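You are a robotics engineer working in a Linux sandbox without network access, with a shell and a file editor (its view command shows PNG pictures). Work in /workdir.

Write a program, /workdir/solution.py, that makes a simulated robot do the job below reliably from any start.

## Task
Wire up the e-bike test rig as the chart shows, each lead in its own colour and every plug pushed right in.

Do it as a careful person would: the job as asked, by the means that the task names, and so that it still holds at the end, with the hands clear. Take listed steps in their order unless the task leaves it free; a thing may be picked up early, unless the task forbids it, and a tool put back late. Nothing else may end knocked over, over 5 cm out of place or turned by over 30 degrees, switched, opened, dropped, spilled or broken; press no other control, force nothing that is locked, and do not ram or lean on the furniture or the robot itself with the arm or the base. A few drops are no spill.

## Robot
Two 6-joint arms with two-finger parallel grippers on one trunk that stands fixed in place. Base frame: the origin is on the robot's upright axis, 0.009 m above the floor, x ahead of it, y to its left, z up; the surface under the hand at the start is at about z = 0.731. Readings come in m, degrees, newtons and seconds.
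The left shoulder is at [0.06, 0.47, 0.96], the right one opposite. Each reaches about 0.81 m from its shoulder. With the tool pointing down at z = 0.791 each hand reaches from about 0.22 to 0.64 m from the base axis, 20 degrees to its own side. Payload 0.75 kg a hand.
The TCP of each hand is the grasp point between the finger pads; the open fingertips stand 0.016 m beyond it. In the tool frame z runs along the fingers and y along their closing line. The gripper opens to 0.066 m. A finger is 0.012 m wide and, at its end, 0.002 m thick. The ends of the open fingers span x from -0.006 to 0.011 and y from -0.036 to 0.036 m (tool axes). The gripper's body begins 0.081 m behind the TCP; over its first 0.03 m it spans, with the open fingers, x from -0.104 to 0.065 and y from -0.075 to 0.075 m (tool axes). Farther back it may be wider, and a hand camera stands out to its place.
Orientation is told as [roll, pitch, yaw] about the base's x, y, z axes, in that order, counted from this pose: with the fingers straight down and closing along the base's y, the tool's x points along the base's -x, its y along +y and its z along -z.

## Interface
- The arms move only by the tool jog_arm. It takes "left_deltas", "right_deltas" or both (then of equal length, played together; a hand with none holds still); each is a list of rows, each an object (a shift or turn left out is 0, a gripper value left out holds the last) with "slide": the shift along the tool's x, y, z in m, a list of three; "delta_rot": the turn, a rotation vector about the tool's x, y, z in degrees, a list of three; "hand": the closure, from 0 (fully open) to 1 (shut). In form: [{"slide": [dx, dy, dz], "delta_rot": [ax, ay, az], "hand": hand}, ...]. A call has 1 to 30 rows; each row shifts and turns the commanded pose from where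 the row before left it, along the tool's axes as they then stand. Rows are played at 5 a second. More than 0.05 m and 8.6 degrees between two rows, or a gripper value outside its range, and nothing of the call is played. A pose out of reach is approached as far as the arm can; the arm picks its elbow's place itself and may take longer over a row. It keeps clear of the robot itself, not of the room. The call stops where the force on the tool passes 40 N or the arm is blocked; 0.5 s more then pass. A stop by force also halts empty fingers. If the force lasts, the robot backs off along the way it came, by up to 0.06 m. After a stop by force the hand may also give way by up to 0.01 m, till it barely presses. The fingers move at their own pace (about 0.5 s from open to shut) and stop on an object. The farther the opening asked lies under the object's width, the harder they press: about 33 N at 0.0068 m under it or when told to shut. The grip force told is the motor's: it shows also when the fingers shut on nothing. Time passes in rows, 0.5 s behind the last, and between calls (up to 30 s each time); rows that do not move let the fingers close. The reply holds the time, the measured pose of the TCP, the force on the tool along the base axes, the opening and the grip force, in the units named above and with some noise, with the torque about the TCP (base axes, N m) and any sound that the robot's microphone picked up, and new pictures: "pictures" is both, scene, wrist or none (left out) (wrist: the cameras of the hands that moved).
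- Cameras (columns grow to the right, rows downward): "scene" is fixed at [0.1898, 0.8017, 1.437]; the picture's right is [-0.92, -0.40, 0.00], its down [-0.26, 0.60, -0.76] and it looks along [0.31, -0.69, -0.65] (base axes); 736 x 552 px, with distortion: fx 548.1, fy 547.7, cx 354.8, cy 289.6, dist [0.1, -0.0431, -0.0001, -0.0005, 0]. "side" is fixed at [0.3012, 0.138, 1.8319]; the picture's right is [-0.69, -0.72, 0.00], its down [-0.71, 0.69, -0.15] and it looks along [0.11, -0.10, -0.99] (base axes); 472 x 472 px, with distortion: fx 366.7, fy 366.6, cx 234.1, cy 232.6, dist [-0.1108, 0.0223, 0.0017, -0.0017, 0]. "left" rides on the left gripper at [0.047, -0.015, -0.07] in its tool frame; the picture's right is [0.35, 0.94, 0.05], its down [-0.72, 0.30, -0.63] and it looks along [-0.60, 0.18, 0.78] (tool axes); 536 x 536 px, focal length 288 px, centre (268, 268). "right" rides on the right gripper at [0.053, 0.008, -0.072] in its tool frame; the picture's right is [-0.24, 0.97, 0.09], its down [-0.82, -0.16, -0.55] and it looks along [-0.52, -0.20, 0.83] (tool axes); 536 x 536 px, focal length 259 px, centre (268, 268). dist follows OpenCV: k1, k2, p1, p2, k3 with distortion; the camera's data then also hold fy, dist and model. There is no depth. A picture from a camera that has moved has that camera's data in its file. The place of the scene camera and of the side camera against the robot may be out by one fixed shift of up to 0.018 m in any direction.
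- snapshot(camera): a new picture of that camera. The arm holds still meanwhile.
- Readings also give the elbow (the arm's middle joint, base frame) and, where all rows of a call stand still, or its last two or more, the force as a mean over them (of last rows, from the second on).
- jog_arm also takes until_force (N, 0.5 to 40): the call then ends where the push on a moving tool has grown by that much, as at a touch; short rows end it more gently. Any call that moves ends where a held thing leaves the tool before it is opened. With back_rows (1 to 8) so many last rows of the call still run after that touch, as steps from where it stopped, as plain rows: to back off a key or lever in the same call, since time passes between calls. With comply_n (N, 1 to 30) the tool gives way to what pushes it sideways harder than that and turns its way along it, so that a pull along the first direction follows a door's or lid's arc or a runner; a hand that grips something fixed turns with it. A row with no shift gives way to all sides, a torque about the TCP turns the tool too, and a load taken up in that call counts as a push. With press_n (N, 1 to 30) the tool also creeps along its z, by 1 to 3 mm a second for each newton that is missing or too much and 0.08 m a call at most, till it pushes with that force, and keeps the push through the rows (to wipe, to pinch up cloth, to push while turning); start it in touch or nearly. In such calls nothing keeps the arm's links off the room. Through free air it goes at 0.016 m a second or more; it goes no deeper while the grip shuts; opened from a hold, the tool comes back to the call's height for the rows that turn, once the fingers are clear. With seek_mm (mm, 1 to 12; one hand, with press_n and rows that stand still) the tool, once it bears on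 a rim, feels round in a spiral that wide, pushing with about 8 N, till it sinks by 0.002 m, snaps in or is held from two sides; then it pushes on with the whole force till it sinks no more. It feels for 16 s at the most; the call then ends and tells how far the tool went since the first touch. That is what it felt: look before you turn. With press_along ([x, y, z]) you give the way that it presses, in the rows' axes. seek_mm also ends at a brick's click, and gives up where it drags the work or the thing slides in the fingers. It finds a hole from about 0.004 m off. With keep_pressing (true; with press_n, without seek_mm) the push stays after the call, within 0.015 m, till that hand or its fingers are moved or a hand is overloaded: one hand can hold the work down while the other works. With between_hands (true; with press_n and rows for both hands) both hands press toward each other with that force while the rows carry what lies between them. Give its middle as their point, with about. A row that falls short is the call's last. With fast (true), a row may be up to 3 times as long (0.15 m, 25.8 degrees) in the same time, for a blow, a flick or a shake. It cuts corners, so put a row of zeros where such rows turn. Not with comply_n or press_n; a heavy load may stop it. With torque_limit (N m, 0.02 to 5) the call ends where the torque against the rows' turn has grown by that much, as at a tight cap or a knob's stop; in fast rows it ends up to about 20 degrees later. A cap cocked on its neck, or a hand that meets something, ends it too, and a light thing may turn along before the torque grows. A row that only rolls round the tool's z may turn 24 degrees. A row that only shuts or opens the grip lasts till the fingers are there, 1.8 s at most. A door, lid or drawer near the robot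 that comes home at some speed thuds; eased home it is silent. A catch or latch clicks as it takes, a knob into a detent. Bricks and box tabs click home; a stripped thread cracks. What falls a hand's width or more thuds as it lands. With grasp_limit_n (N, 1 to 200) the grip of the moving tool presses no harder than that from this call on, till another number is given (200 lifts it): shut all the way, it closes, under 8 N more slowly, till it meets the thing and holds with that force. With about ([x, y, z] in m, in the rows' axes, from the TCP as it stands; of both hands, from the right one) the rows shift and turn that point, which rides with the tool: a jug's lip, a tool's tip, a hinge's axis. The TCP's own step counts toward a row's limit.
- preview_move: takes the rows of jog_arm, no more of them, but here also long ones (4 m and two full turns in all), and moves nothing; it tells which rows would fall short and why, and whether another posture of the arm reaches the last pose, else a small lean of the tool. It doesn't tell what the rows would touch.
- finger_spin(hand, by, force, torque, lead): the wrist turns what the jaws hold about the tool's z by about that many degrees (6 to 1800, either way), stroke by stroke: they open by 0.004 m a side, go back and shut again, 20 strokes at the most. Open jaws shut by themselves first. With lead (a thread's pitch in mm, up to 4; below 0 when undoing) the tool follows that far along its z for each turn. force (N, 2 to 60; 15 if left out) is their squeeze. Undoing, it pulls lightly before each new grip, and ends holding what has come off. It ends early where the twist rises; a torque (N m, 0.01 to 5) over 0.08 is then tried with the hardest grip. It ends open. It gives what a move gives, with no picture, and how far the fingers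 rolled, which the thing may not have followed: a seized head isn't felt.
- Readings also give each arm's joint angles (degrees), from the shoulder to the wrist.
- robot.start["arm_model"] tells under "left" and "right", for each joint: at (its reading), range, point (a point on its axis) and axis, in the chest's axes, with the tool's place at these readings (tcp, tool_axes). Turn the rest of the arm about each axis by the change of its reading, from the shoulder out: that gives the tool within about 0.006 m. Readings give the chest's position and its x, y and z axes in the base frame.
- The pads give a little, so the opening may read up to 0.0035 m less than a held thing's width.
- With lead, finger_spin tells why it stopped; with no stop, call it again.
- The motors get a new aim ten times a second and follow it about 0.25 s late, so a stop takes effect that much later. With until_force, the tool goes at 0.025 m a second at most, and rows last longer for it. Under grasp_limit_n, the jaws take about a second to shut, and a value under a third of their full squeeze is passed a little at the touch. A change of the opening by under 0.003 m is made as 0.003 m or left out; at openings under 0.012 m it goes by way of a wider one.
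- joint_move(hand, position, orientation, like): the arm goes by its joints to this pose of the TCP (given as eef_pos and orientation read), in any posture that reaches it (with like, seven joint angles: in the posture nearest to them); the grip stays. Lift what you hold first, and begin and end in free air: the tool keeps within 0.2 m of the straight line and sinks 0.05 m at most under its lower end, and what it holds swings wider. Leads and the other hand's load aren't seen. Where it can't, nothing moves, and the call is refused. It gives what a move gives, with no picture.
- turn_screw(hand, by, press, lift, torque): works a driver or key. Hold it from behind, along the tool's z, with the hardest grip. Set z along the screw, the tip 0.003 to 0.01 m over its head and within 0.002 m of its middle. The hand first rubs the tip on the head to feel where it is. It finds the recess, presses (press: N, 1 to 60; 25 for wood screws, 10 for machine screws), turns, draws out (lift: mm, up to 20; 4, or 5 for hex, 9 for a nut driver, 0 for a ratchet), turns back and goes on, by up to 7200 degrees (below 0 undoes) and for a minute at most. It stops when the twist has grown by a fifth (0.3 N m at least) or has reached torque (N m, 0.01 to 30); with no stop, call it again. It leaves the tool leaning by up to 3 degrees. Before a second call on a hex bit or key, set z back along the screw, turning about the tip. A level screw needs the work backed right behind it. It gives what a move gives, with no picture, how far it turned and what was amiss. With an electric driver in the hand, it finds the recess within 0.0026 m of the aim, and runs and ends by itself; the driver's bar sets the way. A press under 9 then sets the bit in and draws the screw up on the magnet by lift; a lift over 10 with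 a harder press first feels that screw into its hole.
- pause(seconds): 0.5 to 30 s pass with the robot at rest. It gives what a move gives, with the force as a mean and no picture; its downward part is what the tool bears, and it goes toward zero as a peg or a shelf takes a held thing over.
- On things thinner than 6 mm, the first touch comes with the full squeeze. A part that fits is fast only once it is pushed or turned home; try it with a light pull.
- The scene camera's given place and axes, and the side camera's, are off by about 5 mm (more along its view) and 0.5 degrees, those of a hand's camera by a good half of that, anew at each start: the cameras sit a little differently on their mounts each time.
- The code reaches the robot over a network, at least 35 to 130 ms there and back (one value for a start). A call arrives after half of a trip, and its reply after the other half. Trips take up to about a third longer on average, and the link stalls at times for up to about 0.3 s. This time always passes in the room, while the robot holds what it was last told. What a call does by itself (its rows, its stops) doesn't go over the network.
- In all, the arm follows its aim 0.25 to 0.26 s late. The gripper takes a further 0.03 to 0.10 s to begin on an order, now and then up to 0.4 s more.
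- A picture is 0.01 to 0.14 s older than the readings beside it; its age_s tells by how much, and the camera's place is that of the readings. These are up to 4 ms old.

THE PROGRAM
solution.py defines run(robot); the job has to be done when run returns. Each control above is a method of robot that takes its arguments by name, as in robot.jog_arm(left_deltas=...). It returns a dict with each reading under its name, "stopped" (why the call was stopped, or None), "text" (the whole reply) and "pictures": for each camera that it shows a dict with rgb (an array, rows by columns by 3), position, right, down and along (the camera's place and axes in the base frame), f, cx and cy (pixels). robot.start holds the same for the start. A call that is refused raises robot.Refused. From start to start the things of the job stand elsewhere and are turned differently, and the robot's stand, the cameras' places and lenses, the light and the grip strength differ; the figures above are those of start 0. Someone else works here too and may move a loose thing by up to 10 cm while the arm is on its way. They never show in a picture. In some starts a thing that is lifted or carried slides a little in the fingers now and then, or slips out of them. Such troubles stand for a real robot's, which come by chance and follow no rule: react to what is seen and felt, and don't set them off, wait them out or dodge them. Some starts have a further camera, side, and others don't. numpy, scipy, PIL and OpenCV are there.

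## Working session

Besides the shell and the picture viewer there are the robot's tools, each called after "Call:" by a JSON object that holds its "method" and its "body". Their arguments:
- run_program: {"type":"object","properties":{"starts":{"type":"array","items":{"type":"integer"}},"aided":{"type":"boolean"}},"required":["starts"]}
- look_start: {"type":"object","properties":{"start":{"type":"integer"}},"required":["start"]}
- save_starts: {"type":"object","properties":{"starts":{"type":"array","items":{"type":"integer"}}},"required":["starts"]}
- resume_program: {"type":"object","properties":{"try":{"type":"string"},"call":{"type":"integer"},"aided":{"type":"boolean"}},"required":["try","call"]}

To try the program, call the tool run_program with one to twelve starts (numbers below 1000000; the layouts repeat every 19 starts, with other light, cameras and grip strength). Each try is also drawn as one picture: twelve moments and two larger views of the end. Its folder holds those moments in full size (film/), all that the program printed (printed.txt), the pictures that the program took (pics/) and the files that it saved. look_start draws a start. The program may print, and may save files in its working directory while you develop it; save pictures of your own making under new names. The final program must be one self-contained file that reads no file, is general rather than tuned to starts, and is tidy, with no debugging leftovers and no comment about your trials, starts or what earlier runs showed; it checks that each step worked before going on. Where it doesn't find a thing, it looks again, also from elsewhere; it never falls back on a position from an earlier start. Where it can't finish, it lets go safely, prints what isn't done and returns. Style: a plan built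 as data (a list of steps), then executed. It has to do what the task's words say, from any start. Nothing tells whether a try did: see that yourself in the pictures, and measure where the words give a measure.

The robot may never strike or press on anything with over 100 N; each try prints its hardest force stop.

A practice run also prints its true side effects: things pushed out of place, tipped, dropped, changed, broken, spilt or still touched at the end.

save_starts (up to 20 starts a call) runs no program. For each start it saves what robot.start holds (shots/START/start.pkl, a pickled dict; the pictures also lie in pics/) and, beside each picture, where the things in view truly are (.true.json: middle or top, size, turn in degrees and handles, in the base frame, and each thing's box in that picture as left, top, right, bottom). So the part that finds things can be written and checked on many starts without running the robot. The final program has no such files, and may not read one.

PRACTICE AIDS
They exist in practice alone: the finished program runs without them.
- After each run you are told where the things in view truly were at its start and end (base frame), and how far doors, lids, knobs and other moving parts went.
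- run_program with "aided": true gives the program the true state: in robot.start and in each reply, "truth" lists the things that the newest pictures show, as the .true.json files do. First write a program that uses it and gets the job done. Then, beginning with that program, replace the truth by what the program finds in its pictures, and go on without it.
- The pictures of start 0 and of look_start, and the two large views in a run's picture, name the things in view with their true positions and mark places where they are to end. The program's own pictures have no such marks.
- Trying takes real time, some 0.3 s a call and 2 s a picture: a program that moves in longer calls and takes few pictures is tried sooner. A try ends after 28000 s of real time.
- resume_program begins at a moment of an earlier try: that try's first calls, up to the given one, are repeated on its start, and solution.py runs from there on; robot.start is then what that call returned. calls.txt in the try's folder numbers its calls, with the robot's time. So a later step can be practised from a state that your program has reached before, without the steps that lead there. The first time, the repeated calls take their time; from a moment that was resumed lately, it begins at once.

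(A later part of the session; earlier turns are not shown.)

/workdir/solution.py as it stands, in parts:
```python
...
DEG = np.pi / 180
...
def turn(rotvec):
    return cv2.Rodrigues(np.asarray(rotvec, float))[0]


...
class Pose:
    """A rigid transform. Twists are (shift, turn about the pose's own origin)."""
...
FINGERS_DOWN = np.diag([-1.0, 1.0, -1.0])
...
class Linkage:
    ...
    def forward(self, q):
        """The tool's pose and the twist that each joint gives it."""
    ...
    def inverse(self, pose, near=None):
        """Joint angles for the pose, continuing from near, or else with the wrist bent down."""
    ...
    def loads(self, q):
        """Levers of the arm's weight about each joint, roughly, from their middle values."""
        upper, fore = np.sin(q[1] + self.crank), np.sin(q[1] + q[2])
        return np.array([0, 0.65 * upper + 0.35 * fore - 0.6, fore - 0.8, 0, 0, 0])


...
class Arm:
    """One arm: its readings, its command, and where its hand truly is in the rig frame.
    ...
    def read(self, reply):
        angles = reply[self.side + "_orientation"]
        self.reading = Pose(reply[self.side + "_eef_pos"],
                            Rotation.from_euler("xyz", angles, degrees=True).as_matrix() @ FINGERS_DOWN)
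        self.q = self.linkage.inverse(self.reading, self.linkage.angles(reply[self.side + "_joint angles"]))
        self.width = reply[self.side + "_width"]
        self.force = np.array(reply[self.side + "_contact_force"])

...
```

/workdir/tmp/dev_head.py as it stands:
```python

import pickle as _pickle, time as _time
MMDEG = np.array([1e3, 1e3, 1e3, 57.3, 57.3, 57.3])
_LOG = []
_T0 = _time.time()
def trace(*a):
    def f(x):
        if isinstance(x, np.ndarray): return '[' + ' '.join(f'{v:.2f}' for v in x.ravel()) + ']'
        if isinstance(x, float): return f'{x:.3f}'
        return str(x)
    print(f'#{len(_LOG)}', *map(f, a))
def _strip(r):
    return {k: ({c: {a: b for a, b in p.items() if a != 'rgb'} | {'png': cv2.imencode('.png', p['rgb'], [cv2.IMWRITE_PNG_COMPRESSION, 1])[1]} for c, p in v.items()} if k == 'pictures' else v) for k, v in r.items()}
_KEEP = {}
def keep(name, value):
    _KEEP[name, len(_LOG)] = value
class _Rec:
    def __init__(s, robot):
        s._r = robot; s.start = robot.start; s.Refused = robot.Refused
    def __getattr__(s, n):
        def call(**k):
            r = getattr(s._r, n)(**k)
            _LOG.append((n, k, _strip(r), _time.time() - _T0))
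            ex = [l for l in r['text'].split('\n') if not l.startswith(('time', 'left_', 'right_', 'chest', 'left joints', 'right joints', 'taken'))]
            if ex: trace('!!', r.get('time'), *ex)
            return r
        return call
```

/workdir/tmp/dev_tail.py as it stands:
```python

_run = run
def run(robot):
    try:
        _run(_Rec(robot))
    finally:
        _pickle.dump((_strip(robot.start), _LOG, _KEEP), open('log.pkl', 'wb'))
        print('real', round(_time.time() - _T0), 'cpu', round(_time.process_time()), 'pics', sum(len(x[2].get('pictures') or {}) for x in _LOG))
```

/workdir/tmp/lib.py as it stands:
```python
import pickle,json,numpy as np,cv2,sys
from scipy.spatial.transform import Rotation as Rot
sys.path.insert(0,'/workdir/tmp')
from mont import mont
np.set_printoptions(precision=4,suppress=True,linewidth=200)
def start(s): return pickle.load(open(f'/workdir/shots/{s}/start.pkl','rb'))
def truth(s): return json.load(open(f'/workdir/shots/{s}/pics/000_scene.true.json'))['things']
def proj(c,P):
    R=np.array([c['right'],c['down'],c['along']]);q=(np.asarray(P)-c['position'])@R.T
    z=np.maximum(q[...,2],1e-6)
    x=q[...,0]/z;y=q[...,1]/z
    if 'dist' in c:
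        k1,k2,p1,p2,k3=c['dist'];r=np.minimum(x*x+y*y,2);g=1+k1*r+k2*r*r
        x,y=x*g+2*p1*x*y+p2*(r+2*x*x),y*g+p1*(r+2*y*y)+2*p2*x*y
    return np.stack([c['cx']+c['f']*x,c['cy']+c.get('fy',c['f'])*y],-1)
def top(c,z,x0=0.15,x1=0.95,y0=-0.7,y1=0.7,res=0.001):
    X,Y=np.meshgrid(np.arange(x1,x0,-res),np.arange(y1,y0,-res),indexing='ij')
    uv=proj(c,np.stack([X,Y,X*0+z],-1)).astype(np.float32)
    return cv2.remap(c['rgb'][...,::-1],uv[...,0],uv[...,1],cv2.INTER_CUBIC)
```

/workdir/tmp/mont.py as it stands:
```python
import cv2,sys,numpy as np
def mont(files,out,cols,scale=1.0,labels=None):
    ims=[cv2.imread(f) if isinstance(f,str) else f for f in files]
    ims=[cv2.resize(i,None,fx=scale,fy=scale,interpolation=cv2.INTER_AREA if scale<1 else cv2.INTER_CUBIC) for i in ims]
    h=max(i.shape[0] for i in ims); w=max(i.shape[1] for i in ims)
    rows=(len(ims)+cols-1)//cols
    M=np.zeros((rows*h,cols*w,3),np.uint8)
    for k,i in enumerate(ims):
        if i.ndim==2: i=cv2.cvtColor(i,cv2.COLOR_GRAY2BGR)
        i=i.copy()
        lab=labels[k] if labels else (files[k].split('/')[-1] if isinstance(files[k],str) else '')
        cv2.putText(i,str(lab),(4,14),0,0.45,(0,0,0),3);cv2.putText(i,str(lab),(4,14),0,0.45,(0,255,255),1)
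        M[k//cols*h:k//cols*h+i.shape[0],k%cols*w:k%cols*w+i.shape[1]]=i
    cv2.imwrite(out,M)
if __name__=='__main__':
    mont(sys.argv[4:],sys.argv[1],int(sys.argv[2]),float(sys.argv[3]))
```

Call:
{"method": "run_program", "body": {"starts": [1,2,3,4,5,6,7,10,13,16]}}

```text
start 1: the program ran to its end; ended at 3 s after 2 calls; force stops 0; side effects: none; picture: runs/006_start1/film.png
truly, at the start (base frame, m): yellow lead middle [0.378, -0.033, 0.747]; yellow plug middle [0.386, 0.088, 0.745], turned -12.0 degrees; yellow plug middle [0.433, 0.078, 0.745], turned -12.0 degrees; red lead middle [0.409, -0.111, 0.742]; red plug middle [0.4, -0.226, 0.745], turned -161.0 degrees; red plug middle [0.451, -0.236, 0.745], turned -170.0 degrees; purple lead middle [0.434, -0.277, 0.744]; purple plug middle [0.443, -0.4, 0.745], turned 16.0 degrees; purple plug middle [0.49, -0.388, 0.745], turned 15.0 degrees; green lead middle [0.322, 0.267, 0.741]; green plug middle [0.249, 0.369, 0.745], turned 26.0 degrees; green plug middle [0.293, 0.389, 0.745], turned 25.0 degrees; orange lead middle [0.405, -0.114, 0.742]; orange plug middle [0.326, -0.012, 0.745], turned 25.0 degrees; orange plug middle [0.372, 0.003, 0.745], turned -155.0 degrees; blue lead middle [0.431, 0.253, 0.741]
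truly, at the end (base frame, m): yellow lead middle [0.378, -0.033, 0.747]; yellow plug middle [0.386, 0.088, 0.745], turned -12.0 degrees; yellow plug middle [0.433, 0.078, 0.745], turned -12.0 degrees; red lead middle [0.409, -0.111, 0.742]; red plug middle [0.4, -0.226, 0.745], turned -161.0 degrees; red plug middle [0.451, -0.236, 0.745], turned -170.0 degrees; purple lead middle [0.434, -0.277, 0.744]; purple plug middle [0.443, -0.4, 0.745], turned 16.0 degrees; purple plug middle [0.49, -0.388, 0.745], turned 15.0 degrees; green lead middle [0.322, 0.267, 0.741]; green plug middle [0.249, 0.369, 0.745], turned 26.0 degrees; green plug middle [0.293, 0.389, 0.745], turned 25.0 degrees; orange lead middle [0.405, -0.114, 0.742]; orange plug middle [0.326, -0.012, 0.745], turned 25.0 degrees; orange plug middle [0.372, 0.003, 0.745], turned -155.0 degrees; blue lead middle [0.431, 0.253, 0.741]
#1 t 1.600 rows 5
#1 slack left lead [-0.34 0.46 0.33 0.11 0.02 -0.16] way [-1.00 1.00 1.00 1.00 -1.00 -1.00] miss [0.40 0.80 -3.80 0.37 0.30 -0.07]
#1 slack right lead [0.12 0.46 0.51 -0.29 -0.43 0.23] way [1.00 1.00 1.00 -1.00 -1.00 1.00] miss [-0.50 -0.40 -3.00 -0.52 0.30 -0.07]
#2 t 2.800 rows 3
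#2 slack left lead [0.07 -0.77 -0.23 -0.17 0.07 0.12] way [1.00 -1.00 -1.00 -1.00 1.00 1.00] miss [0.90 -0.10 -0.20 0.17 0.00 0.20]
#2 slack right lead [-0.22 -0.66 -0.37 0.02 0.17 0.11] way [-1.00 -1.00 -1.00 1.00 1.00 -1.00] miss [-0.20 0.60 -0.70 -0.09 0.10 0.15]
real 5 cpu 1 pics 4

start 2: the program ran to its end; ended at 3 s after 2 calls; force stops 0; side effects: none; picture: runs/006_start2/film.png
truly, at the start (base frame, m): yellow lead middle [0.388, 0.015, 0.734]; yellow plug middle [0.459, 0.119, 0.737], turned -55.0 degrees; yellow plug middle [0.492, 0.084, 0.737], turned -47.0 degrees; red lead middle [0.375, -0.072, 0.734]; red plug middle [0.286, -0.157, 0.737], turned -37.0 degrees; red plug middle [0.321, -0.187, 0.737], turned -35.0 degrees; purple lead middle [0.437, -0.167, 0.733]; purple plug middle [0.373, -0.274, 0.737], turned -19.0 degrees; purple plug middle [0.418, -0.29, 0.737], turned 160.0 degrees; green lead middle [0.373, 0.372, 0.733]; green plug middle [0.345, 0.494, 0.737], turned 4.0 degrees; green plug middle [0.393, 0.496, 0.737], turned 2.0 degrees; orange lead middle [0.454, 0.156, 0.733]; orange plug middle [0.446, 0.281, 0.737], turned -21.0 degrees; orange plug middle [0.494, 0.275, 0.737], turned 173.0 degrees; blue lead middle [0.437, 0.289, 0.74]
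truly, at the end (base frame, m): yellow lead middle [0.388, 0.015, 0.734]; yellow plug middle [0.459, 0.119, 0.737], turned -55.0 degrees; yellow plug middle [0.492, 0.084, 0.737], turned -47.0 degrees; red lead middle [0.375, -0.072, 0.734]; red plug middle [0.286, -0.157, 0.737], turned -37.0 degrees; red plug middle [0.321, -0.187, 0.737], turned -35.0 degrees; purple lead middle [0.437, -0.167, 0.733]; purple plug middle [0.373, -0.274, 0.737], turned -19.0 degrees; purple plug middle [0.418, -0.29, 0.737], turned 160.0 degrees; green lead middle [0.373, 0.372, 0.733]; green plug middle [0.345, 0.494, 0.737], turned 4.0 degrees; green plug middle [0.393, 0.496, 0.737], turned 2.0 degrees; orange lead middle [0.454, 0.156, 0.733]; orange plug middle [0.446, 0.281, 0.737], turned -21.0 degrees; orange plug middle [0.494, 0.275, 0.737], turned 173.0 degrees; blue lead middle [0.437, 0.289, 0.74]
#1 t 1.600 rows 5
#1 slack left lead [-0.22 -0.03 0.37 0.11 -0.20 0.11] way [-1.00 1.00 1.00 1.00 -1.00 -1.00] miss [-0.20 1.00 -7.00 0.75 0.50 0.17]
#1 slack right lead [0.24 0.41 0.30 -0.06 0.04 -0.06] way [1.00 1.00 1.00 -1.00 -1.00 1.00] miss [-0.10 -0.40 -4.20 -0.30 0.30 0.03]
#2 t 2.900 rows 3
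#2 slack left lead [0.37 -0.58 -0.69 -0.23 0.02 0.18] way [1.00 -1.00 -1.00 -1.00 1.00 1.00] miss [-1.50 0.70 -0.40 0.26 -0.00 -0.05]
#2 slack right lead [-0.24 -0.63 -0.56 -0.02 0.19 -0.22] way [-1.00 -1.00 -1.00 1.00 1.00 -1.00] miss [-1.00 -0.10 -1.20 -0.09 0.20 -0.15]
real 6 cpu 1 pics 4

start 3: the program ran to its end; ended at 3 s after 2 calls; force stops 0; side effects: none; picture: runs/006_start3/film.png
truly, at the start (base frame, m): yellow lead middle [0.509, -0.092, 0.739]; yellow plug middle [0.446, 0.017, 0.743], turned 24.0 degrees; yellow plug middle [0.492, 0.03, 0.743], turned -161.0 degrees; red lead middle [0.376, -0.261, 0.74]; red plug middle [0.374, -0.387, 0.743], turned 13.0 degrees; red plug middle [0.418, -0.377, 0.743], turned -99.0 degrees; purple lead middle [0.524, -0.224, 0.741]; purple plug middle [0.519, -0.36, 0.743], turned -178.0 degrees; purple plug middle [0.577, -0.327, 0.743], turned -172.0 degrees; green lead middle [0.375, 0.045, 0.739]; green plug middle [0.362, 0.17, 0.743], turned -2.0 degrees; green plug middle [0.409, 0.166, 0.743], turned -4.0 degrees; orange lead middle [0.4, -0.206, 0.74]; orange plug middle [0.347, -0.093, 0.743], turned -91.0 degrees; orange plug middle [0.393, -0.081, 0.743], turned -166.0 degrees; blue lead middle [0.493, 0.153, 0.739]
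truly, at the end (base frame, m): yellow lead middle [0.509, -0.092, 0.739]; yellow plug middle [0.446, 0.017, 0.743], turned 24.0 degrees; yellow plug middle [0.492, 0.03, 0.743], turned -161.0 degrees; red lead middle [0.376, -0.261, 0.74]; red plug middle [0.374, -0.387, 0.743], turned 13.0 degrees; red plug middle [0.418, -0.377, 0.743], turned -99.0 degrees; purple lead middle [0.524, -0.224, 0.741]; purple plug middle [0.519, -0.36, 0.743], turned -178.0 degrees; purple plug middle [0.577, -0.327, 0.743], turned -172.0 degrees; green lead middle [0.375, 0.045, 0.739]; green plug middle [0.362, 0.17, 0.743], turned -2.0 degrees; green plug middle [0.409, 0.166, 0.743], turned -4.0 degrees; orange lead middle [0.4, -0.206, 0.74]; orange plug middle [0.347, -0.093, 0.743], turned -91.0 degrees; orange plug middle [0.393, -0.081, 0.743], turned -166.0 degrees; blue lead middle [0.493, 0.153, 0.739]
#1 t 1.700 rows 5
#1 slack left lead [-0.30 -0.10 0.09 0.12 -0.02 0.14] way [1.00 1.00 1.00 1.00 -1.00 -1.00] miss [1.10 4.00 -9.10 0.90 0.70 0.50]
#1 slack right lead [0.12 -0.11 0.88 -0.17 -0.55 0.33] way [1.00 1.00 1.00 -1.00 -1.00 1.00] miss [0.60 0.80 -4.80 -0.90 0.29 -0.00]
#2 t 3.000 rows 3
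#2 slack left lead [-0.23 -0.72 -0.53 -0.09 0.64 -0.08] way [1.00 -1.00 -1.00 -1.00 1.00 1.00] miss [-0.00 -1.70 0.30 -0.26 -0.10 -0.35]
#2 slack right lead [-0.05 -1.04 -0.51 0.13 0.25 -0.09] way [-1.00 -1.00 -1.00 1.00 1.00 -1.00] miss [0.50 -1.00 -3.30 -0.35 0.20 -0.10]
real 4 cpu 1 pics 4

start 4: the program ran to its end; ended at 3 s after 2 calls; force stops 0; side effects: none; picture: runs/006_start4/film.png
truly, at the start (base frame, m): yellow lead middle [0.407, 0.157, 0.742]; yellow plug middle [0.442, 0.277, 0.746], turned 153.0 degrees; yellow plug middle [0.484, 0.255, 0.746], turned 151.0 degrees; red lead middle [0.283, -0.033, 0.743]; red plug middle [0.311, -0.154, 0.746], turned -156.0 degrees; red plug middle [0.354, -0.137, 0.746], turned -156.0 degrees; purple lead middle [0.483, -0.116, 0.742]; purple plug middle [0.422, -0.225, 0.746], turned -19.0 degrees; purple plug middle [0.467, -0.241, 0.746], turned 161.0 degrees; green lead middle [0.268, 0.378, 0.742]; green plug middle [0.28, 0.503, 0.746], turned -16.0 degrees; green plug middle [0.326, 0.489, 0.746], turned -16.0 degrees; orange lead middle [0.263, 0.101, 0.743]; orange plug middle [0.291, 0.223, 0.746], turned 157.0 degrees; orange plug middle [0.335, 0.203, 0.746], turned 157.0 degrees; blue lead middle [0.374, 0.299, 0.742]
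truly, at the end (base frame, m): yellow lead middle [0.407, 0.157, 0.742]; yellow plug middle [0.442, 0.277, 0.746], turned 153.0 degrees; yellow plug middle [0.484, 0.255, 0.746], turned 151.0 degrees; red lead middle [0.283, -0.033, 0.743]; red plug middle [0.311, -0.154, 0.746], turned -156.0 degrees; red plug middle [0.354, -0.137, 0.746], turned -156.0 degrees; purple lead middle [0.483, -0.116, 0.742]; purple plug middle [0.422, -0.225, 0.746], turned -19.0 degrees; purple plug middle [0.467, -0.241, 0.746], turned 161.0 degrees; green lead middle [0.268, 0.378, 0.742]; green plug middle [0.28, 0.503, 0.746], turned -16.0 degrees; green plug middle [0.326, 0.489, 0.746], turned -16.0 degrees; orange lead middle [0.263, 0.101, 0.743]; orange plug middle [0.291, 0.223, 0.746], turned 157.0 degrees; orange plug middle [0.335, 0.203, 0.746], turned 157.0 degrees; blue lead middle [0.374, 0.299, 0.742]
#1 t 1.700 rows 5
#1 slack left lead [0.08 0.08 0.43 -0.10 -0.39 0.16] way [-1.00 1.00 1.00 1.00 1.00 -1.00] miss [-1.00 1.20 -5.40 1.12 0.19 0.20]
#1 slack right lead [0.19 -0.43 -0.03 0.05 0.02 -0.33] way [1.00 1.00 1.00 -1.00 -1.00 1.00] miss [-1.30 -2.20 -11.80 -1.20 0.79 -0.06]
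#2 t 3.000 rows 3
#2 slack left lead [0.68 -1.03 -0.54 -0.86 0.03 0.86] way [1.00 -1.00 -1.00 -1.00 1.00 1.00] miss [-0.20 -2.60 -1.80 -0.00 -0.50 -0.20]
#2 slack right lead [-0.34 -0.19 -1.50 0.19 0.55 -0.38] way [-1.00 -1.00 -1.00 1.00 1.00 -1.00] miss [-2.80 -2.40 -0.70 0.09 -0.00 0.05]
real 4 cpu 1 pics 4

start 5: the program ran to its end; ended at 3 s after 2 calls; force stops 0; side effects: none; picture: runs/006_start5/film.png
truly, at the start (base frame, m): yellow lead middle [0.514, 0.109, 0.739]; yellow plug middle [0.488, 0.231, 0.743], turned 2.0 degrees; yellow plug middle [0.536, 0.232, 0.743], turned -179.0 degrees; red lead middle [0.312, -0.127, 0.739]; red plug middle [0.317, -0.252, 0.743], turned 14.0 degrees; red plug middle [0.364, -0.24, 0.743], turned -168.0 degrees; purple lead middle [0.503, -0.083, 0.739]; purple plug middle [0.451, -0.197, 0.743], turned -13.0 degrees; purple plug middle [0.498, -0.208, 0.743], turned 167.0 degrees; green lead middle [0.378, 0.298, 0.739]; green plug middle [0.344, 0.419, 0.743], turned 7.0 degrees; green plug middle [0.392, 0.423, 0.743], turned 5.0 degrees; orange lead middle [0.361, 0.08, 0.739]; orange plug middle [0.303, 0.191, 0.743], turned 17.0 degrees; orange plug middle [0.35, 0.204, 0.743], turned -165.0 degrees; blue lead middle [0.406, 0.406, 0.74]
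truly, at the end (base frame, m): yellow lead middle [0.514, 0.109, 0.739]; yellow plug middle [0.488, 0.231, 0.743], turned 2.0 degrees; yellow plug middle [0.536, 0.232, 0.743], turned -179.0 degrees; red lead middle [0.312, -0.127, 0.739]; red plug middle [0.317, -0.252, 0.743], turned 14.0 degrees; red plug middle [0.364, -0.24, 0.743], turned -168.0 degrees; purple lead middle [0.503, -0.083, 0.739]; purple plug middle [0.451, -0.197, 0.743], turned -13.0 degrees; purple plug middle [0.498, -0.208, 0.743], turned 167.0 degrees; green lead middle [0.378, 0.298, 0.739]; green plug middle [0.344, 0.419, 0.743], turned 7.0 degrees; green plug middle [0.392, 0.423, 0.743], turned 5.0 degrees; orange lead middle [0.361, 0.08, 0.739]; orange plug middle [0.303, 0.191, 0.743], turned 17.0 degrees; orange plug middle [0.35, 0.204, 0.743], turned -165.0 degrees; blue lead middle [0.406, 0.406, 0.74]
#1 t 1.600 rows 5
#1 slack left lead [-0.02 0.47 0.16 -0.22 -0.38 0.25] way [-1.00 1.00 1.00 1.00 -1.00 -1.00] miss [-1.00 1.30 -4.00 0.67 0.10 0.00]
#1 slack right lead [-0.10 -0.76 0.96 -0.59 -0.80 0.30] way [1.00 -1.00 1.00 -1.00 -1.00 1.00] miss [-0.90 1.60 -0.10 -0.22 0.20 -0.20]
#2 t 2.900 rows 3
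#2 slack left lead [0.45 -0.51 -0.93 -0.59 0.50 0.59] way [1.00 -1.00 -1.00 -1.00 1.00 1.00] miss [-0.70 -0.20 -1.30 -0.00 -0.30 -0.10]
#2 slack right lead [-0.91 -0.36 0.05 -0.07 -0.65 -0.59] way [-1.00 -1.00 -1.00 1.00 1.00 -1.00] miss [-3.70 2.20 3.60 0.35 -0.00 -0.20]
real 6 cpu 1 pics 4

start 6: the program ran to its end; ended at 3 s after 2 calls; force stops 0; side effects: none; picture: runs/006_start6/film.png
truly, at the start (base frame, m): yellow lead middle [0.449, -0.006, 0.738]; yellow plug middle [0.467, 0.115, 0.74], turned 160.0 degrees; yellow plug middle [0.511, 0.104, 0.74], turned -18.0 degrees; red lead middle [0.314, -0.175, 0.736]; red plug middle [0.315, -0.3, 0.74], turned 12.0 degrees; red plug middle [0.362, -0.291, 0.74], turned -170.0 degrees; purple lead middle [0.479, -0.055, 0.736]; purple plug middle [0.495, -0.18, 0.74], turned 20.0 degrees; purple plug middle [0.541, -0.162, 0.74], turned -166.0 degrees; green lead middle [0.361, 0.275, 0.736]; green plug middle [0.307, 0.382, 0.74], turned -156.0 degrees; green plug middle [0.35, 0.402, 0.74], turned 26.0 degrees; orange lead middle [0.428, 0.173, 0.737]; orange plug middle [0.397, 0.295, 0.74], turned 3.0 degrees; orange plug middle [0.446, 0.295, 0.74], turned -124.0 degrees; blue lead middle [0.445, 0.303, 0.736]
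truly, at the end (base frame, m): yellow lead middle [0.449, -0.006, 0.738]; yellow plug middle [0.467, 0.115, 0.74], turned 160.0 degrees; yellow plug middle [0.511, 0.104, 0.74], turned -18.0 degrees; red lead middle [0.314, -0.175, 0.736]; red plug middle [0.315, -0.3, 0.74], turned 12.0 degrees; red plug middle [0.362, -0.291, 0.74], turned -170.0 degrees; purple lead middle [0.479, -0.055, 0.736]; purple plug middle [0.495, -0.18, 0.74], turned 20.0 degrees; purple plug middle [0.541, -0.162, 0.74], turned -166.0 degrees; green lead middle [0.361, 0.275, 0.736]; green plug middle [0.307, 0.382, 0.74], turned -156.0 degrees; green plug middle [0.35, 0.402, 0.74], turned 26.0 degrees; orange lead middle [0.428, 0.173, 0.737]; orange plug middle [0.397, 0.295, 0.74], turned 3.0 degrees; orange plug middle [0.446, 0.295, 0.74], turned -124.0 degrees; blue lead middle [0.445, 0.303, 0.736]
#1 t 1.600 rows 5
#1 slack left lead [-0.12 0.31 0.82 0.78 -0.27 -0.80] way [-1.00 1.00 1.00 1.00 -1.00 -1.00] miss [-0.70 -1.50 -3.30 0.45 0.60 -0.20]
#1 slack right lead [0.11 0.44 0.77 -0.75 -0.63 0.59] way [1.00 1.00 1.00 -1.00 -1.00 1.00] miss [-0.70 0.10 -2.50 -0.52 0.50 -0.17]
#2 t 2.900 rows 3
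#2 slack left lead [0.53 -0.93 -0.42 -0.41 0.08 0.62] way [1.00 -1.00 -1.00 -1.00 1.00 1.00] miss [-1.30 -0.70 -2.60 0.35 -0.00 0.10]
#2 slack right lead [-0.29 -0.33 -0.94 0.16 0.26 -0.17] way [-1.00 -1.00 -1.00 1.00 1.00 -1.00] miss [-1.70 -1.60 -1.90 -0.17 0.10 0.10]
real 4 cpu 1 pics 4

start 7: the program ran to its end; ended at 3 s after 2 calls; force stops 0; side effects: none; picture: runs/006_start7/film.png
truly, at the start (base frame, m): yellow lead middle [0.482, -0.117, 0.749]; yellow plug middle [0.461, 0.006, 0.752], turned -7.0 degrees; yellow plug middle [0.494, 0.004, 0.751], turned 1.0 degrees; red lead middle [0.297, -0.15, 0.748]; red plug middle [0.306, -0.274, 0.751], turned 15.0 degrees; red plug middle [0.352, -0.262, 0.751], turned -166.0 degrees; purple lead middle [0.465, -0.203, 0.749]; purple plug middle [0.439, -0.32, 0.751], turned 3.0 degrees; purple plug middle [0.487, -0.33, 0.751], turned 0.0 degrees; green lead middle [0.289, 0.256, 0.748]; green plug middle [0.279, 0.381, 0.751], turned -5.0 degrees; green plug middle [0.327, 0.375, 0.751], turned -6.0 degrees; orange lead middle [0.447, 0.0, 0.748]; orange plug middle [0.389, 0.107, 0.751], turned 14.0 degrees; orange plug middle [0.433, 0.127, 0.751], turned -162.0 degrees; blue lead middle [0.382, 0.254, 0.748]
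truly, at the end (base frame, m): yellow lead middle [0.482, -0.117, 0.749]; yellow plug middle [0.461, 0.006, 0.752], turned -7.0 degrees; yellow plug middle [0.494, 0.004, 0.751], turned 1.0 degrees; red lead middle [0.297, -0.15, 0.748]; red plug middle [0.306, -0.274, 0.751], turned 15.0 degrees; red plug middle [0.352, -0.262, 0.751], turned -166.0 degrees; purple lead middle [0.465, -0.203, 0.749]; purple plug middle [0.439, -0.32, 0.751], turned 3.0 degrees; purple plug middle [0.487, -0.33, 0.751], turned 0.0 degrees; green lead middle [0.289, 0.256, 0.748]; green plug middle [0.279, 0.381, 0.751], turned -5.0 degrees; green plug middle [0.327, 0.375, 0.751], turned -6.0 degrees; orange lead middle [0.447, 0.0, 0.748]; orange plug middle [0.389, 0.107, 0.751], turned 14.0 degrees; orange plug middle [0.433, 0.127, 0.751], turned -162.0 degrees; blue lead middle [0.382, 0.254, 0.748]
#1 t 1.600 rows 5
#1 slack left lead [-0.23 -0.57 0.05 0.11 0.19 0.04] way [-1.00 -1.00 1.00 1.00 -1.00 -1.00] miss [-0.90 0.90 -3.10 0.08 0.30 -0.13]
#1 slack right lead [0.00 0.21 0.20 0.37 -0.40 -0.42] way [1.00 1.00 1.00 -1.00 -1.00 1.00] miss [-0.80 -1.10 -5.40 -0.82 0.10 -0.04]
#2 t 2.900 rows 3
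#2 slack left lead [0.19 -0.62 -0.55 -0.30 0.29 0.49] way [1.00 -1.00 -1.00 -1.00 1.00 1.00] miss [0.30 0.00 -0.40 0.00 -0.10 0.30]
#2 slack right lead [-0.26 -0.57 -0.83 0.29 0.45 -0.39] way [-1.00 -1.00 -1.00 1.00 1.00 -1.00] miss [-0.20 -0.30 -1.10 0.09 -0.10 -0.05]
real 4 cpu 1 pics 4

start 10: the program ran to its end; ended at 3 s after 2 calls; force stops 0; side effects: none; picture: runs/006_start10/film.png
truly, at the start (base frame, m): yellow lead middle [0.543, -0.28, 0.754]; yellow plug middle [0.537, -0.159, 0.755], turned -6.0 degrees; yellow plug middle [0.583, -0.159, 0.755], turned -8.0 degrees; red lead middle [0.482, -0.411, 0.754]; red plug middle [0.423, -0.529, 0.756], turned 159.0 degrees; red plug middle [0.469, -0.526, 0.756], turned -56.0 degrees; purple lead middle [0.534, -0.464, 0.752]; purple plug middle [0.546, -0.591, 0.756], turned 15.0 degrees; purple plug middle [0.59, -0.573, 0.756], turned 16.0 degrees; green lead middle [0.391, -0.048, 0.752]; green plug middle [0.361, 0.058, 0.756], turned -167.0 degrees; green plug middle [0.408, 0.069, 0.756], turned 13.0 degrees; orange lead middle [0.447, -0.251, 0.752]; orange plug middle [0.401, -0.135, 0.756], turned 36.0 degrees; orange plug middle [0.448, -0.126, 0.756], turned -170.0 degrees; blue lead middle [0.473, -0.063, 0.752]
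truly, at the end (base frame, m): yellow lead middle [0.543, -0.28, 0.754]; yellow plug middle [0.537, -0.159, 0.755], turned -6.0 degrees; yellow plug middle [0.583, -0.159, 0.755], turned -8.0 degrees; red lead middle [0.482, -0.411, 0.754]; red plug middle [0.423, -0.529, 0.756], turned 159.0 degrees; red plug middle [0.469, -0.526, 0.756], turned -56.0 degrees; purple lead middle [0.534, -0.464, 0.752]; purple plug middle [0.546, -0.591, 0.756], turned 15.0 degrees; purple plug middle [0.59, -0.573, 0.756], turned 16.0 degrees; green lead middle [0.391, -0.048, 0.752]; green plug middle [0.361, 0.058, 0.756], turned -167.0 degrees; green plug middle [0.408, 0.069, 0.756], turned 13.0 degrees; orange lead middle [0.447, -0.251, 0.752]; orange plug middle [0.401, -0.135, 0.756], turned 36.0 degrees; orange plug middle [0.448, -0.126, 0.756], turned -170.0 degrees; blue lead middle [0.473, -0.063, 0.752]
#1 t 1.800 rows 6
#1 slack left lead [0.48 0.72 -1.47 -0.71 -0.61 0.80] way [-1.00 1.00 -1.00 1.00 1.00 -1.00] miss [-4.40 4.30 -5.10 1.41 -0.11 0.07]
#1 slack right lead [0.27 -0.11 -0.57 0.88 -0.16 -0.54] way [1.00 1.00 -1.00 -1.00 1.00 1.00] miss [1.90 -2.60 -6.00 -1.26 -0.21 -0.24]
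#2 t 3.100 rows 3
#2 slack left lead [0.89 -0.03 -2.32 -0.92 0.36 1.30] way [1.00 -1.00 -1.00 -1.00 1.00 1.00] miss [-2.00 -1.40 -0.40 -0.69 -0.70 -0.20]
#2 slack right lead [-0.43 -1.04 -1.34 0.89 0.61 -0.87] way [-1.00 -1.00 -1.00 1.00 1.00 -1.00] miss [-0.80 0.20 -5.20 -0.26 -0.30 0.25]
real 5 cpu 1 pics 4

start 13: the program ran to its end; ended at 3 s after 2 calls; force stops 0; side effects: none; picture: runs/006_start13/film.png
truly, at the start (base frame, m): yellow lead middle [0.532, -0.351, 0.752]; yellow plug middle [0.471, -0.242, 0.756], turned 19.0 degrees; yellow plug middle [0.517, -0.227, 0.756], turned 28.0 degrees; red lead middle [0.422, -0.444, 0.752]; red plug middle [0.397, -0.566, 0.756], turned 0.0 degrees; red plug middle [0.444, -0.567, 0.756], turned 180.0 degrees; purple lead middle [0.4, -0.515, 0.757]; purple plug middle [0.423, -0.635, 0.756], turned -6.0 degrees; purple plug middle [0.491, -0.595, 0.756], turned -143.0 degrees; green lead middle [0.445, -0.026, 0.752]; green plug middle [0.4, 0.091, 0.756], turned 12.0 degrees; green plug middle [0.447, 0.099, 0.756], turned 10.0 degrees; orange lead middle [0.5, -0.281, 0.754]; orange plug middle [0.462, -0.163, 0.756], turned 4.0 degrees; orange plug middle [0.51, -0.16, 0.756], turned -176.0 degrees; blue lead middle [0.576, -0.053, 0.752]
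truly, at the end (base frame, m): yellow lead middle [0.532, -0.351, 0.752]; yellow plug middle [0.471, -0.242, 0.756], turned 19.0 degrees; yellow plug middle [0.517, -0.227, 0.756], turned 28.0 degrees; red lead middle [0.422, -0.444, 0.752]; red plug middle [0.397, -0.566, 0.756], turned 0.0 degrees; red plug middle [0.444, -0.567, 0.756], turned 180.0 degrees; purple lead middle [0.4, -0.515, 0.757]; purple plug middle [0.423, -0.635, 0.756], turned -6.0 degrees; purple plug middle [0.491, -0.595, 0.756], turned -143.0 degrees; green lead middle [0.445, -0.026, 0.752]; green plug middle [0.4, 0.091, 0.756], turned 12.0 degrees; green plug middle [0.447, 0.099, 0.756], turned 10.0 degrees; orange lead middle [0.5, -0.281, 0.754]; orange plug middle [0.462, -0.163, 0.756], turned 4.0 degrees; orange plug middle [0.51, -0.16, 0.756], turned -176.0 degrees; blue lead middle [0.576, -0.053, 0.752]
#1 t 2.000 rows 5
#1 slack left lead [0.33 -0.12 -0.02 0.33 -0.49 0.52] way [1.00 -1.00 1.00 1.00 -1.00 -1.00] miss [-2.40 2.30 -0.50 -0.15 0.20 0.57]
#1 slack right lead [0.62 0.42 -0.79 0.34 0.22 0.50] way [1.00 1.00 -1.00 -1.00 1.00 1.00] miss [2.10 -4.10 -4.50 -1.19 0.09 0.13]
#2 t 3.200 rows 3
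#2 slack left lead [0.30 0.01 -0.99 -0.04 0.19 0.48] way [1.00 -1.00 -1.00 -1.00 1.00 1.00] miss [-0.90 1.60 -1.90 -0.00 0.20 0.40]
#2 slack right lead [0.26 -0.81 -1.19 0.59 0.74 -0.09] way [-1.00 -1.00 -1.00 1.00 1.00 -1.00] miss [2.20 -1.60 -3.20 -0.35 -0.20 0.10]
real 5 cpu 1 pics 4

start 16: the program ran to its end; ended at 3 s after 2 calls; force stops 0; side effects: none; picture: runs/006_start16/film.png
truly, at the start (base frame, m): yellow lead middle [0.563, -0.388, 0.754]; yellow plug middle [0.51, -0.276, 0.756], turned 14.0 degrees; yellow plug middle [0.557, -0.262, 0.756], turned 15.0 degrees; red lead middle [0.439, -0.494, 0.752]; red plug middle [0.366, -0.595, 0.756], turned -25.0 degrees; red plug middle [0.41, -0.616, 0.756], turned 154.0 degrees; purple lead middle [0.571, -0.501, 0.754]; purple plug middle [0.524, -0.619, 0.756], turned -18.0 degrees; purple plug middle [0.565, -0.623, 0.756], turned -11.0 degrees; green lead middle [0.402, -0.051, 0.752]; green plug middle [0.366, 0.068, 0.756], turned 8.0 degrees; green plug middle [0.413, 0.073, 0.756], turned 7.0 degrees; orange lead middle [0.442, -0.269, 0.752]; orange plug middle [0.478, -0.149, 0.756], turned 89.0 degrees; orange plug middle [0.521, -0.172, 0.756], turned 151.0 degrees; blue lead middle [0.51, -0.073, 0.752]
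truly, at the end (base frame, m): yellow lead middle [0.563, -0.388, 0.754]; yellow plug middle [0.51, -0.276, 0.756], turned 14.0 degrees; yellow plug middle [0.557, -0.262, 0.756], turned 15.0 degrees; red lead middle [0.439, -0.494, 0.752]; red plug middle [0.366, -0.595, 0.756], turned -25.0 degrees; red plug middle [0.41, -0.616, 0.756], turned 154.0 degrees; purple lead middle [0.571, -0.501, 0.754]; purple plug middle [0.524, -0.619, 0.756], turned -18.0 degrees; purple plug middle [0.565, -0.623, 0.756], turned -11.0 degrees; green lead middle [0.402, -0.051, 0.752]; green plug middle [0.366, 0.068, 0.756], turned 8.0 degrees; green plug middle [0.413, 0.073, 0.756], turned 7.0 degrees; orange lead middle [0.442, -0.269, 0.752]; orange plug middle [0.478, -0.149, 0.756], turned 89.0 degrees; orange plug middle [0.521, -0.172, 0.756], turned 151.0 degrees; blue lead middle [0.51, -0.073, 0.752]
#1 t 2.100 rows 6
#1 slack left lead [1.03 -1.19 -0.08 -0.16 -0.29 1.51] way [1.00 -1.00 1.00 1.00 -1.00 -1.00] miss [-5.60 -1.40 -7.60 0.22 0.40 0.20]
#1 slack right lead [-0.04 -0.09 0.02 0.17 -0.79 0.16] way [1.00 1.00 -1.00 -1.00 -1.00 1.00] miss [0.60 1.10 -3.80 -1.04 -0.01 0.06]
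#2 t 3.300 rows 3
#2 slack left lead [0.48 -0.98 -1.36 -0.21 1.45 1.19] way [1.00 -1.00 -1.00 -1.00 1.00 1.00] miss [2.30 1.70 -2.60 -1.04 -0.11 0.90]
#2 slack right lead [0.21 -1.04 -0.40 0.44 0.07 0.08] way [-1.00 -1.00 -1.00 1.00 1.00 -1.00] miss [2.20 -4.00 -4.30 -0.87 0.10 -0.20]
real 5 cpu 1 pics 4
```

```bash
ls /workdir/runs
```

```text
002_start0
003_start0
004_start0
005_start0
006_start1
006_start10
006_start13
006_start16
006_start2
006_start3
006_start4
006_start5
006_start6
006_start7
```

```bash
cd /workdir && ls -l --time-style=full-iso runs/006*/log.pkl runs/006*/pics/000_left.png runs/006*/pics/002_left.png | awk '{print $7,$9}' | sort | head -40; python3 -c "
import sys;sys.path.insert(0,'tmp')
from lib import *
for s in range(19):
    r=start(s);print(s,r['left_eef_pos'],r['left_orientation'],r['right_eef_pos'],r['right_orientation'])
"
```

```text
00:00:00.000000000 runs/006_start1/pics/000_left.png
00:00:00.000000000 runs/006_start1/pics/002_left.png
00:00:00.000000000 runs/006_start10/pics/000_left.png
00:00:00.000000000 runs/006_start10/pics/002_left.png
00:00:00.000000000 runs/006_start13/pics/000_left.png
00:00:00.000000000 runs/006_start13/pics/002_left.png
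00:00:00.000000000 runs/006_start16/pics/000_left.png
00:00:00.000000000 runs/006_start16/pics/002_left.png
00:00:00.000000000 runs/006_start2/pics/000_left.png
00:00:00.000000000 runs/006_start2/pics/002_left.png
00:00:00.000000000 runs/006_start3/pics/000_left.png
00:00:00.000000000 runs/006_start3/pics/002_left.png
00:00:00.000000000 runs/006_start4/pics/000_left.png
00:00:00.000000000 runs/006_start4/pics/002_left.png
00:00:00.000000000 runs/006_start5/pics/000_left.png
00:00:00.000000000 runs/006_start5/pics/002_left.png
00:00:00.000000000 runs/006_start6/pics/000_left.png
00:00:00.000000000 runs/006_start6/pics/002_left.png
00:00:00.000000000 runs/006_start7/pics/000_left.png
00:00:00.000000000 runs/006_start7/pics/002_left.png
01:03:03.382856097 runs/006_start13/log.pkl
01:03:04.951248773 runs/006_start16/log.pkl
01:03:05.082856159 runs/006_start1/log.pkl
01:03:05.222856164 runs/006_start5/log.pkl
01:03:22.758856805 runs/006_start3/log.pkl
01:03:22.822856807 runs/006_start4/log.pkl
01:03:23.258678082 runs/006_start6/log.pkl
01:03:24.729987934 runs/006_start2/log.pkl
01:03:37.793173985 runs/006_start7/log.pkl
01:03:39.375181951 runs/006_start10/log.pkl
0 [0.3626, 0.2075, 1.0462] [0.7, 0.7, -0.1] [0.3411, -0.0868, 1.0136] [-0.8, 0.5, 0.2]
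1 [0.3265, 0.1339, 1.0458] [0.8, 0.6, -0.2] [0.3164, -0.1562, 1.0217] [-0.7, 0.6, 0.2]
2 [0.3307, 0.1236, 1.0136] [0.8, 0.6, -0.2] [0.3186, -0.1509, 1.0142] [-0.8, 0.6, 0.4]
3 [0.2837, 0.0533, 1.0817] [0.9, 0.4, -0.3] [0.3056, -0.2858, 1.1416] [-0.5, 0.6, 0.0]
4 [0.4213, 0.3099, 1.0438] [0.5, 0.8, -0.1] [0.3368, -0.1018, 1.0216] [-0.8, 0.6, 0.3]
5 [0.3671, 0.1988, 1.0199] [0.6, 0.7, -0.2] [0.3408, -0.0897, 1.0194] [-0.8, 0.6, 0.3]
6 [0.3007, 0.1868, 1.0922] [0.7, 0.5, -0.1] [0.3246, -0.138, 1.0171] [-0.7, 0.5, 0.2]
7 [0.343, 0.08, 1.0282] [0.8, 0.5, -0.2] [0.3631, -0.2053, 1.0291] [-0.4, 0.6, 0.3]
8 [0.3372, 0.2464, 1.0837] [0.5, 0.8, -0.1] [0.347, -0.0602, 1.016] [-0.9, 0.5, 0.2]
9 [0.2932, 0.1984, 1.098] [0.7, 0.6, -0.1] [0.3315, -0.1168, 1.0139] [-0.6, 0.7, 0.3]
10 [0.3956, 0.4704, 1.0718] [-0.1, 0.8, -0.1] [0.3125, -0.4674, 1.0774] [0.1, 0.7, 0.0]
11 [0.2875, -0.0049, 1.0159] [0.9, 0.5, -0.3] [0.3079, -0.2833, 1.1453] [-0.5, 0.5, 0.1]
12 [0.285, 0.0477, 1.0817] [0.9, 0.4, -0.2] [0.2771, -0.2192, 1.1434] [-0.6, 0.6, 0.2]
13 [0.2878, -0.0109, 1.0318] [0.9, 0.5, -0.3] [0.309, -0.4233, 1.0632] [-0.1, 0.7, 0.1]
14 [0.2839, 0.0519, 1.0592] [0.9, 0.5, -0.2] [0.2927, -0.1977, 1.0994] [-0.7, 0.6, 0.2]
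15 [0.3393, 0.0952, 1.0384] [0.9, 0.7, -0.3] [0.304, -0.1793, 1.0814] [-0.7, 0.6, 0.1]
16 [0.2881, -0.0059, 1.0318] [0.9, 0.4, -0.3] [0.3455, -0.4295, 1.1431] [-0.1, 0.8, 0.1]
17 [0.2776, 0.0802, 1.0642] [0.8, 0.4, -0.3] [0.3507, -0.2256, 1.0734] [-0.5, 0.8, 0.1]
18 [0.3234, 0.142, 1.0601] [0.8, 0.6, -0.2] [0.3324, -0.119, 1.0182] [-0.9, 0.5, 0.2]
```

```bash
cd /workdir
python3 - <<'EOF'
import re
s=open('/workdir/tmp/dev_head.py').read()
s=s.replace("print(f'#{len(_LOG)}', *map(f, a))","print(f'#{len(_LOG)}', *map(f, a), file=_TRACE[0], flush=True)").replace("_LOG = []","_LOG = []\n_TRACE = [None]")
open('/workdir/tmp/dev_head.py','w').write(s)
s=open('/workdir/tmp/dev_tail.py').read()
s=s.replace("    try:\n","    _TRACE[0] = open('trace.txt', 'w')\n    try:\n",1)
open('/workdir/tmp/dev_tail.py','w').write(s)
EOF
cat > tmp/dl.py <<'EOF'
import sys;sys.path.insert(0,'/workdir/tmp');sys.path.insert(0,'/workdir')
from lib import mont,start,truth,pickle,json
import glob,time
from solution import *
import solution as S_
np.set_printoptions(precision=3,suppress=True,linewidth=200)
class Pic(dict):
    def __missing__(s,k):
        if k=='rgb': return cv2.imdecode(s['png'],1)
        raise KeyError(k)
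def load(run):
    if not run.startswith('runs') and not run.startswith('/'): run=glob.glob('/workdir/runs/'+run)[0]
    st,log,kp=pickle.load(open(run+'/log.pkl','rb'))
    for r in [st]+[x[2] for x in log]:
        if r.get('pictures'): r['pictures']={c:Pic(p) for c,p in r['pictures'].items()}
    return st,log,kp
def bgr(p): return np.ascontiguousarray(np.clip(np.asarray(p['rgb'] if isinstance(p,dict) else p),0,255)[...,::-1].astype(np.uint8))
def show(ims,cols=3,scale=1,labels=None): mont(ims,'/workdir/tmp/m.jpg',cols,scale,labels)
EOF
cat > tmp/t1.py <<'EOF'
from dl import *
from scipy.optimize import least_squares
D=[]
for d in sorted(glob.glob('/workdir/runs/006*')):
    st,log,_=load(d)
    for h in('left','right'):
        a=Arm(st,h);q0=a.q.copy();r0=a.reading
        T=Pose();out=[];qp=q0
        for n,k,r,_ in log:
            for row in k[h+'_deltas']: T=T@Pose(row['slide'],turn(np.array(row.get('delta_rot',[0,0,0]))*DEG))
            a.read(r);out.append((T,a.q.copy(),np.sign(a.q-qp)*(abs(a.q-qp)>3*DEG)));qp=a.q.copy()
        D.append((a.linkage,q0,r0,out))
def leads(w):
    L=[]
    for lk,q0,r0,out in D:
        ang=q0[1]+q0[2]+q0[4]-np.pi
        C=lk.forward(q0-ang*np.array([0,w[0],w[1],0,1-w[0]-w[1],0]))[0];C.R=FINGERS_DOWN
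        for T,q,way in out: L.append((lk.inverse(C@T,q)-q,way,lk.loads(q)))
    return [np.array(x) for x in zip(*L)]
def res(w,pr=False):
    l,way,ld=leads(w);R=[]
    for j in range(6):
        m=way[:,j]!=0
        A=np.c_[np.ones(m.sum()),ld[m,j],way[m,j],(way*ld)[m,j]]
        c=np.linalg.lstsq(A,l[m,j]/DEG,rcond=None)[0];r=l[m,j]/DEG-A@c;R+=list(r)
        if pr: print(j,m.sum(),c,r.std())
    return np.array(R)
o=least_squares(res,[.4,.4],loss='soft_l1',f_scale=.1);print(o.x);res(o.x,True)
EOF
cd tmp && python3 t1.py
```

```text
[0.699 0.537]
0 18 [0.054 0.    0.159 0.   ] 0.21447599448480484
1 37 [ -5.279 -44.759  -5.27  -53.67 ] 0.4245131764115388
2 40 [ -8.723  86.613   7.118 -23.4  ] 0.44020239441581316
3 40 [-0.086  0.     0.093  0.   ] 0.23353757449525125
4 40 [0.371 0.    0.268 0.   ] 0.34479680063176577
5 40 [0.162 0.    0.062 0.   ] 0.38483405040108853
```

```bash
cd /workdir/tmp && cat > t2.py <<'EOF'
from dl import *
ims=[];lab=[]
for s in (1,3,5,10,13,16):
    st,log,_=load(f'006_start{s}')
    for h in('left','right'):
        ims.append(bgr(log[0][2]['pictures'][h]));lab.append(f'{s}{h}')
show(ims,4,0.7,lab)
EOF
python3 t2.py
```

```text
(no output)
```

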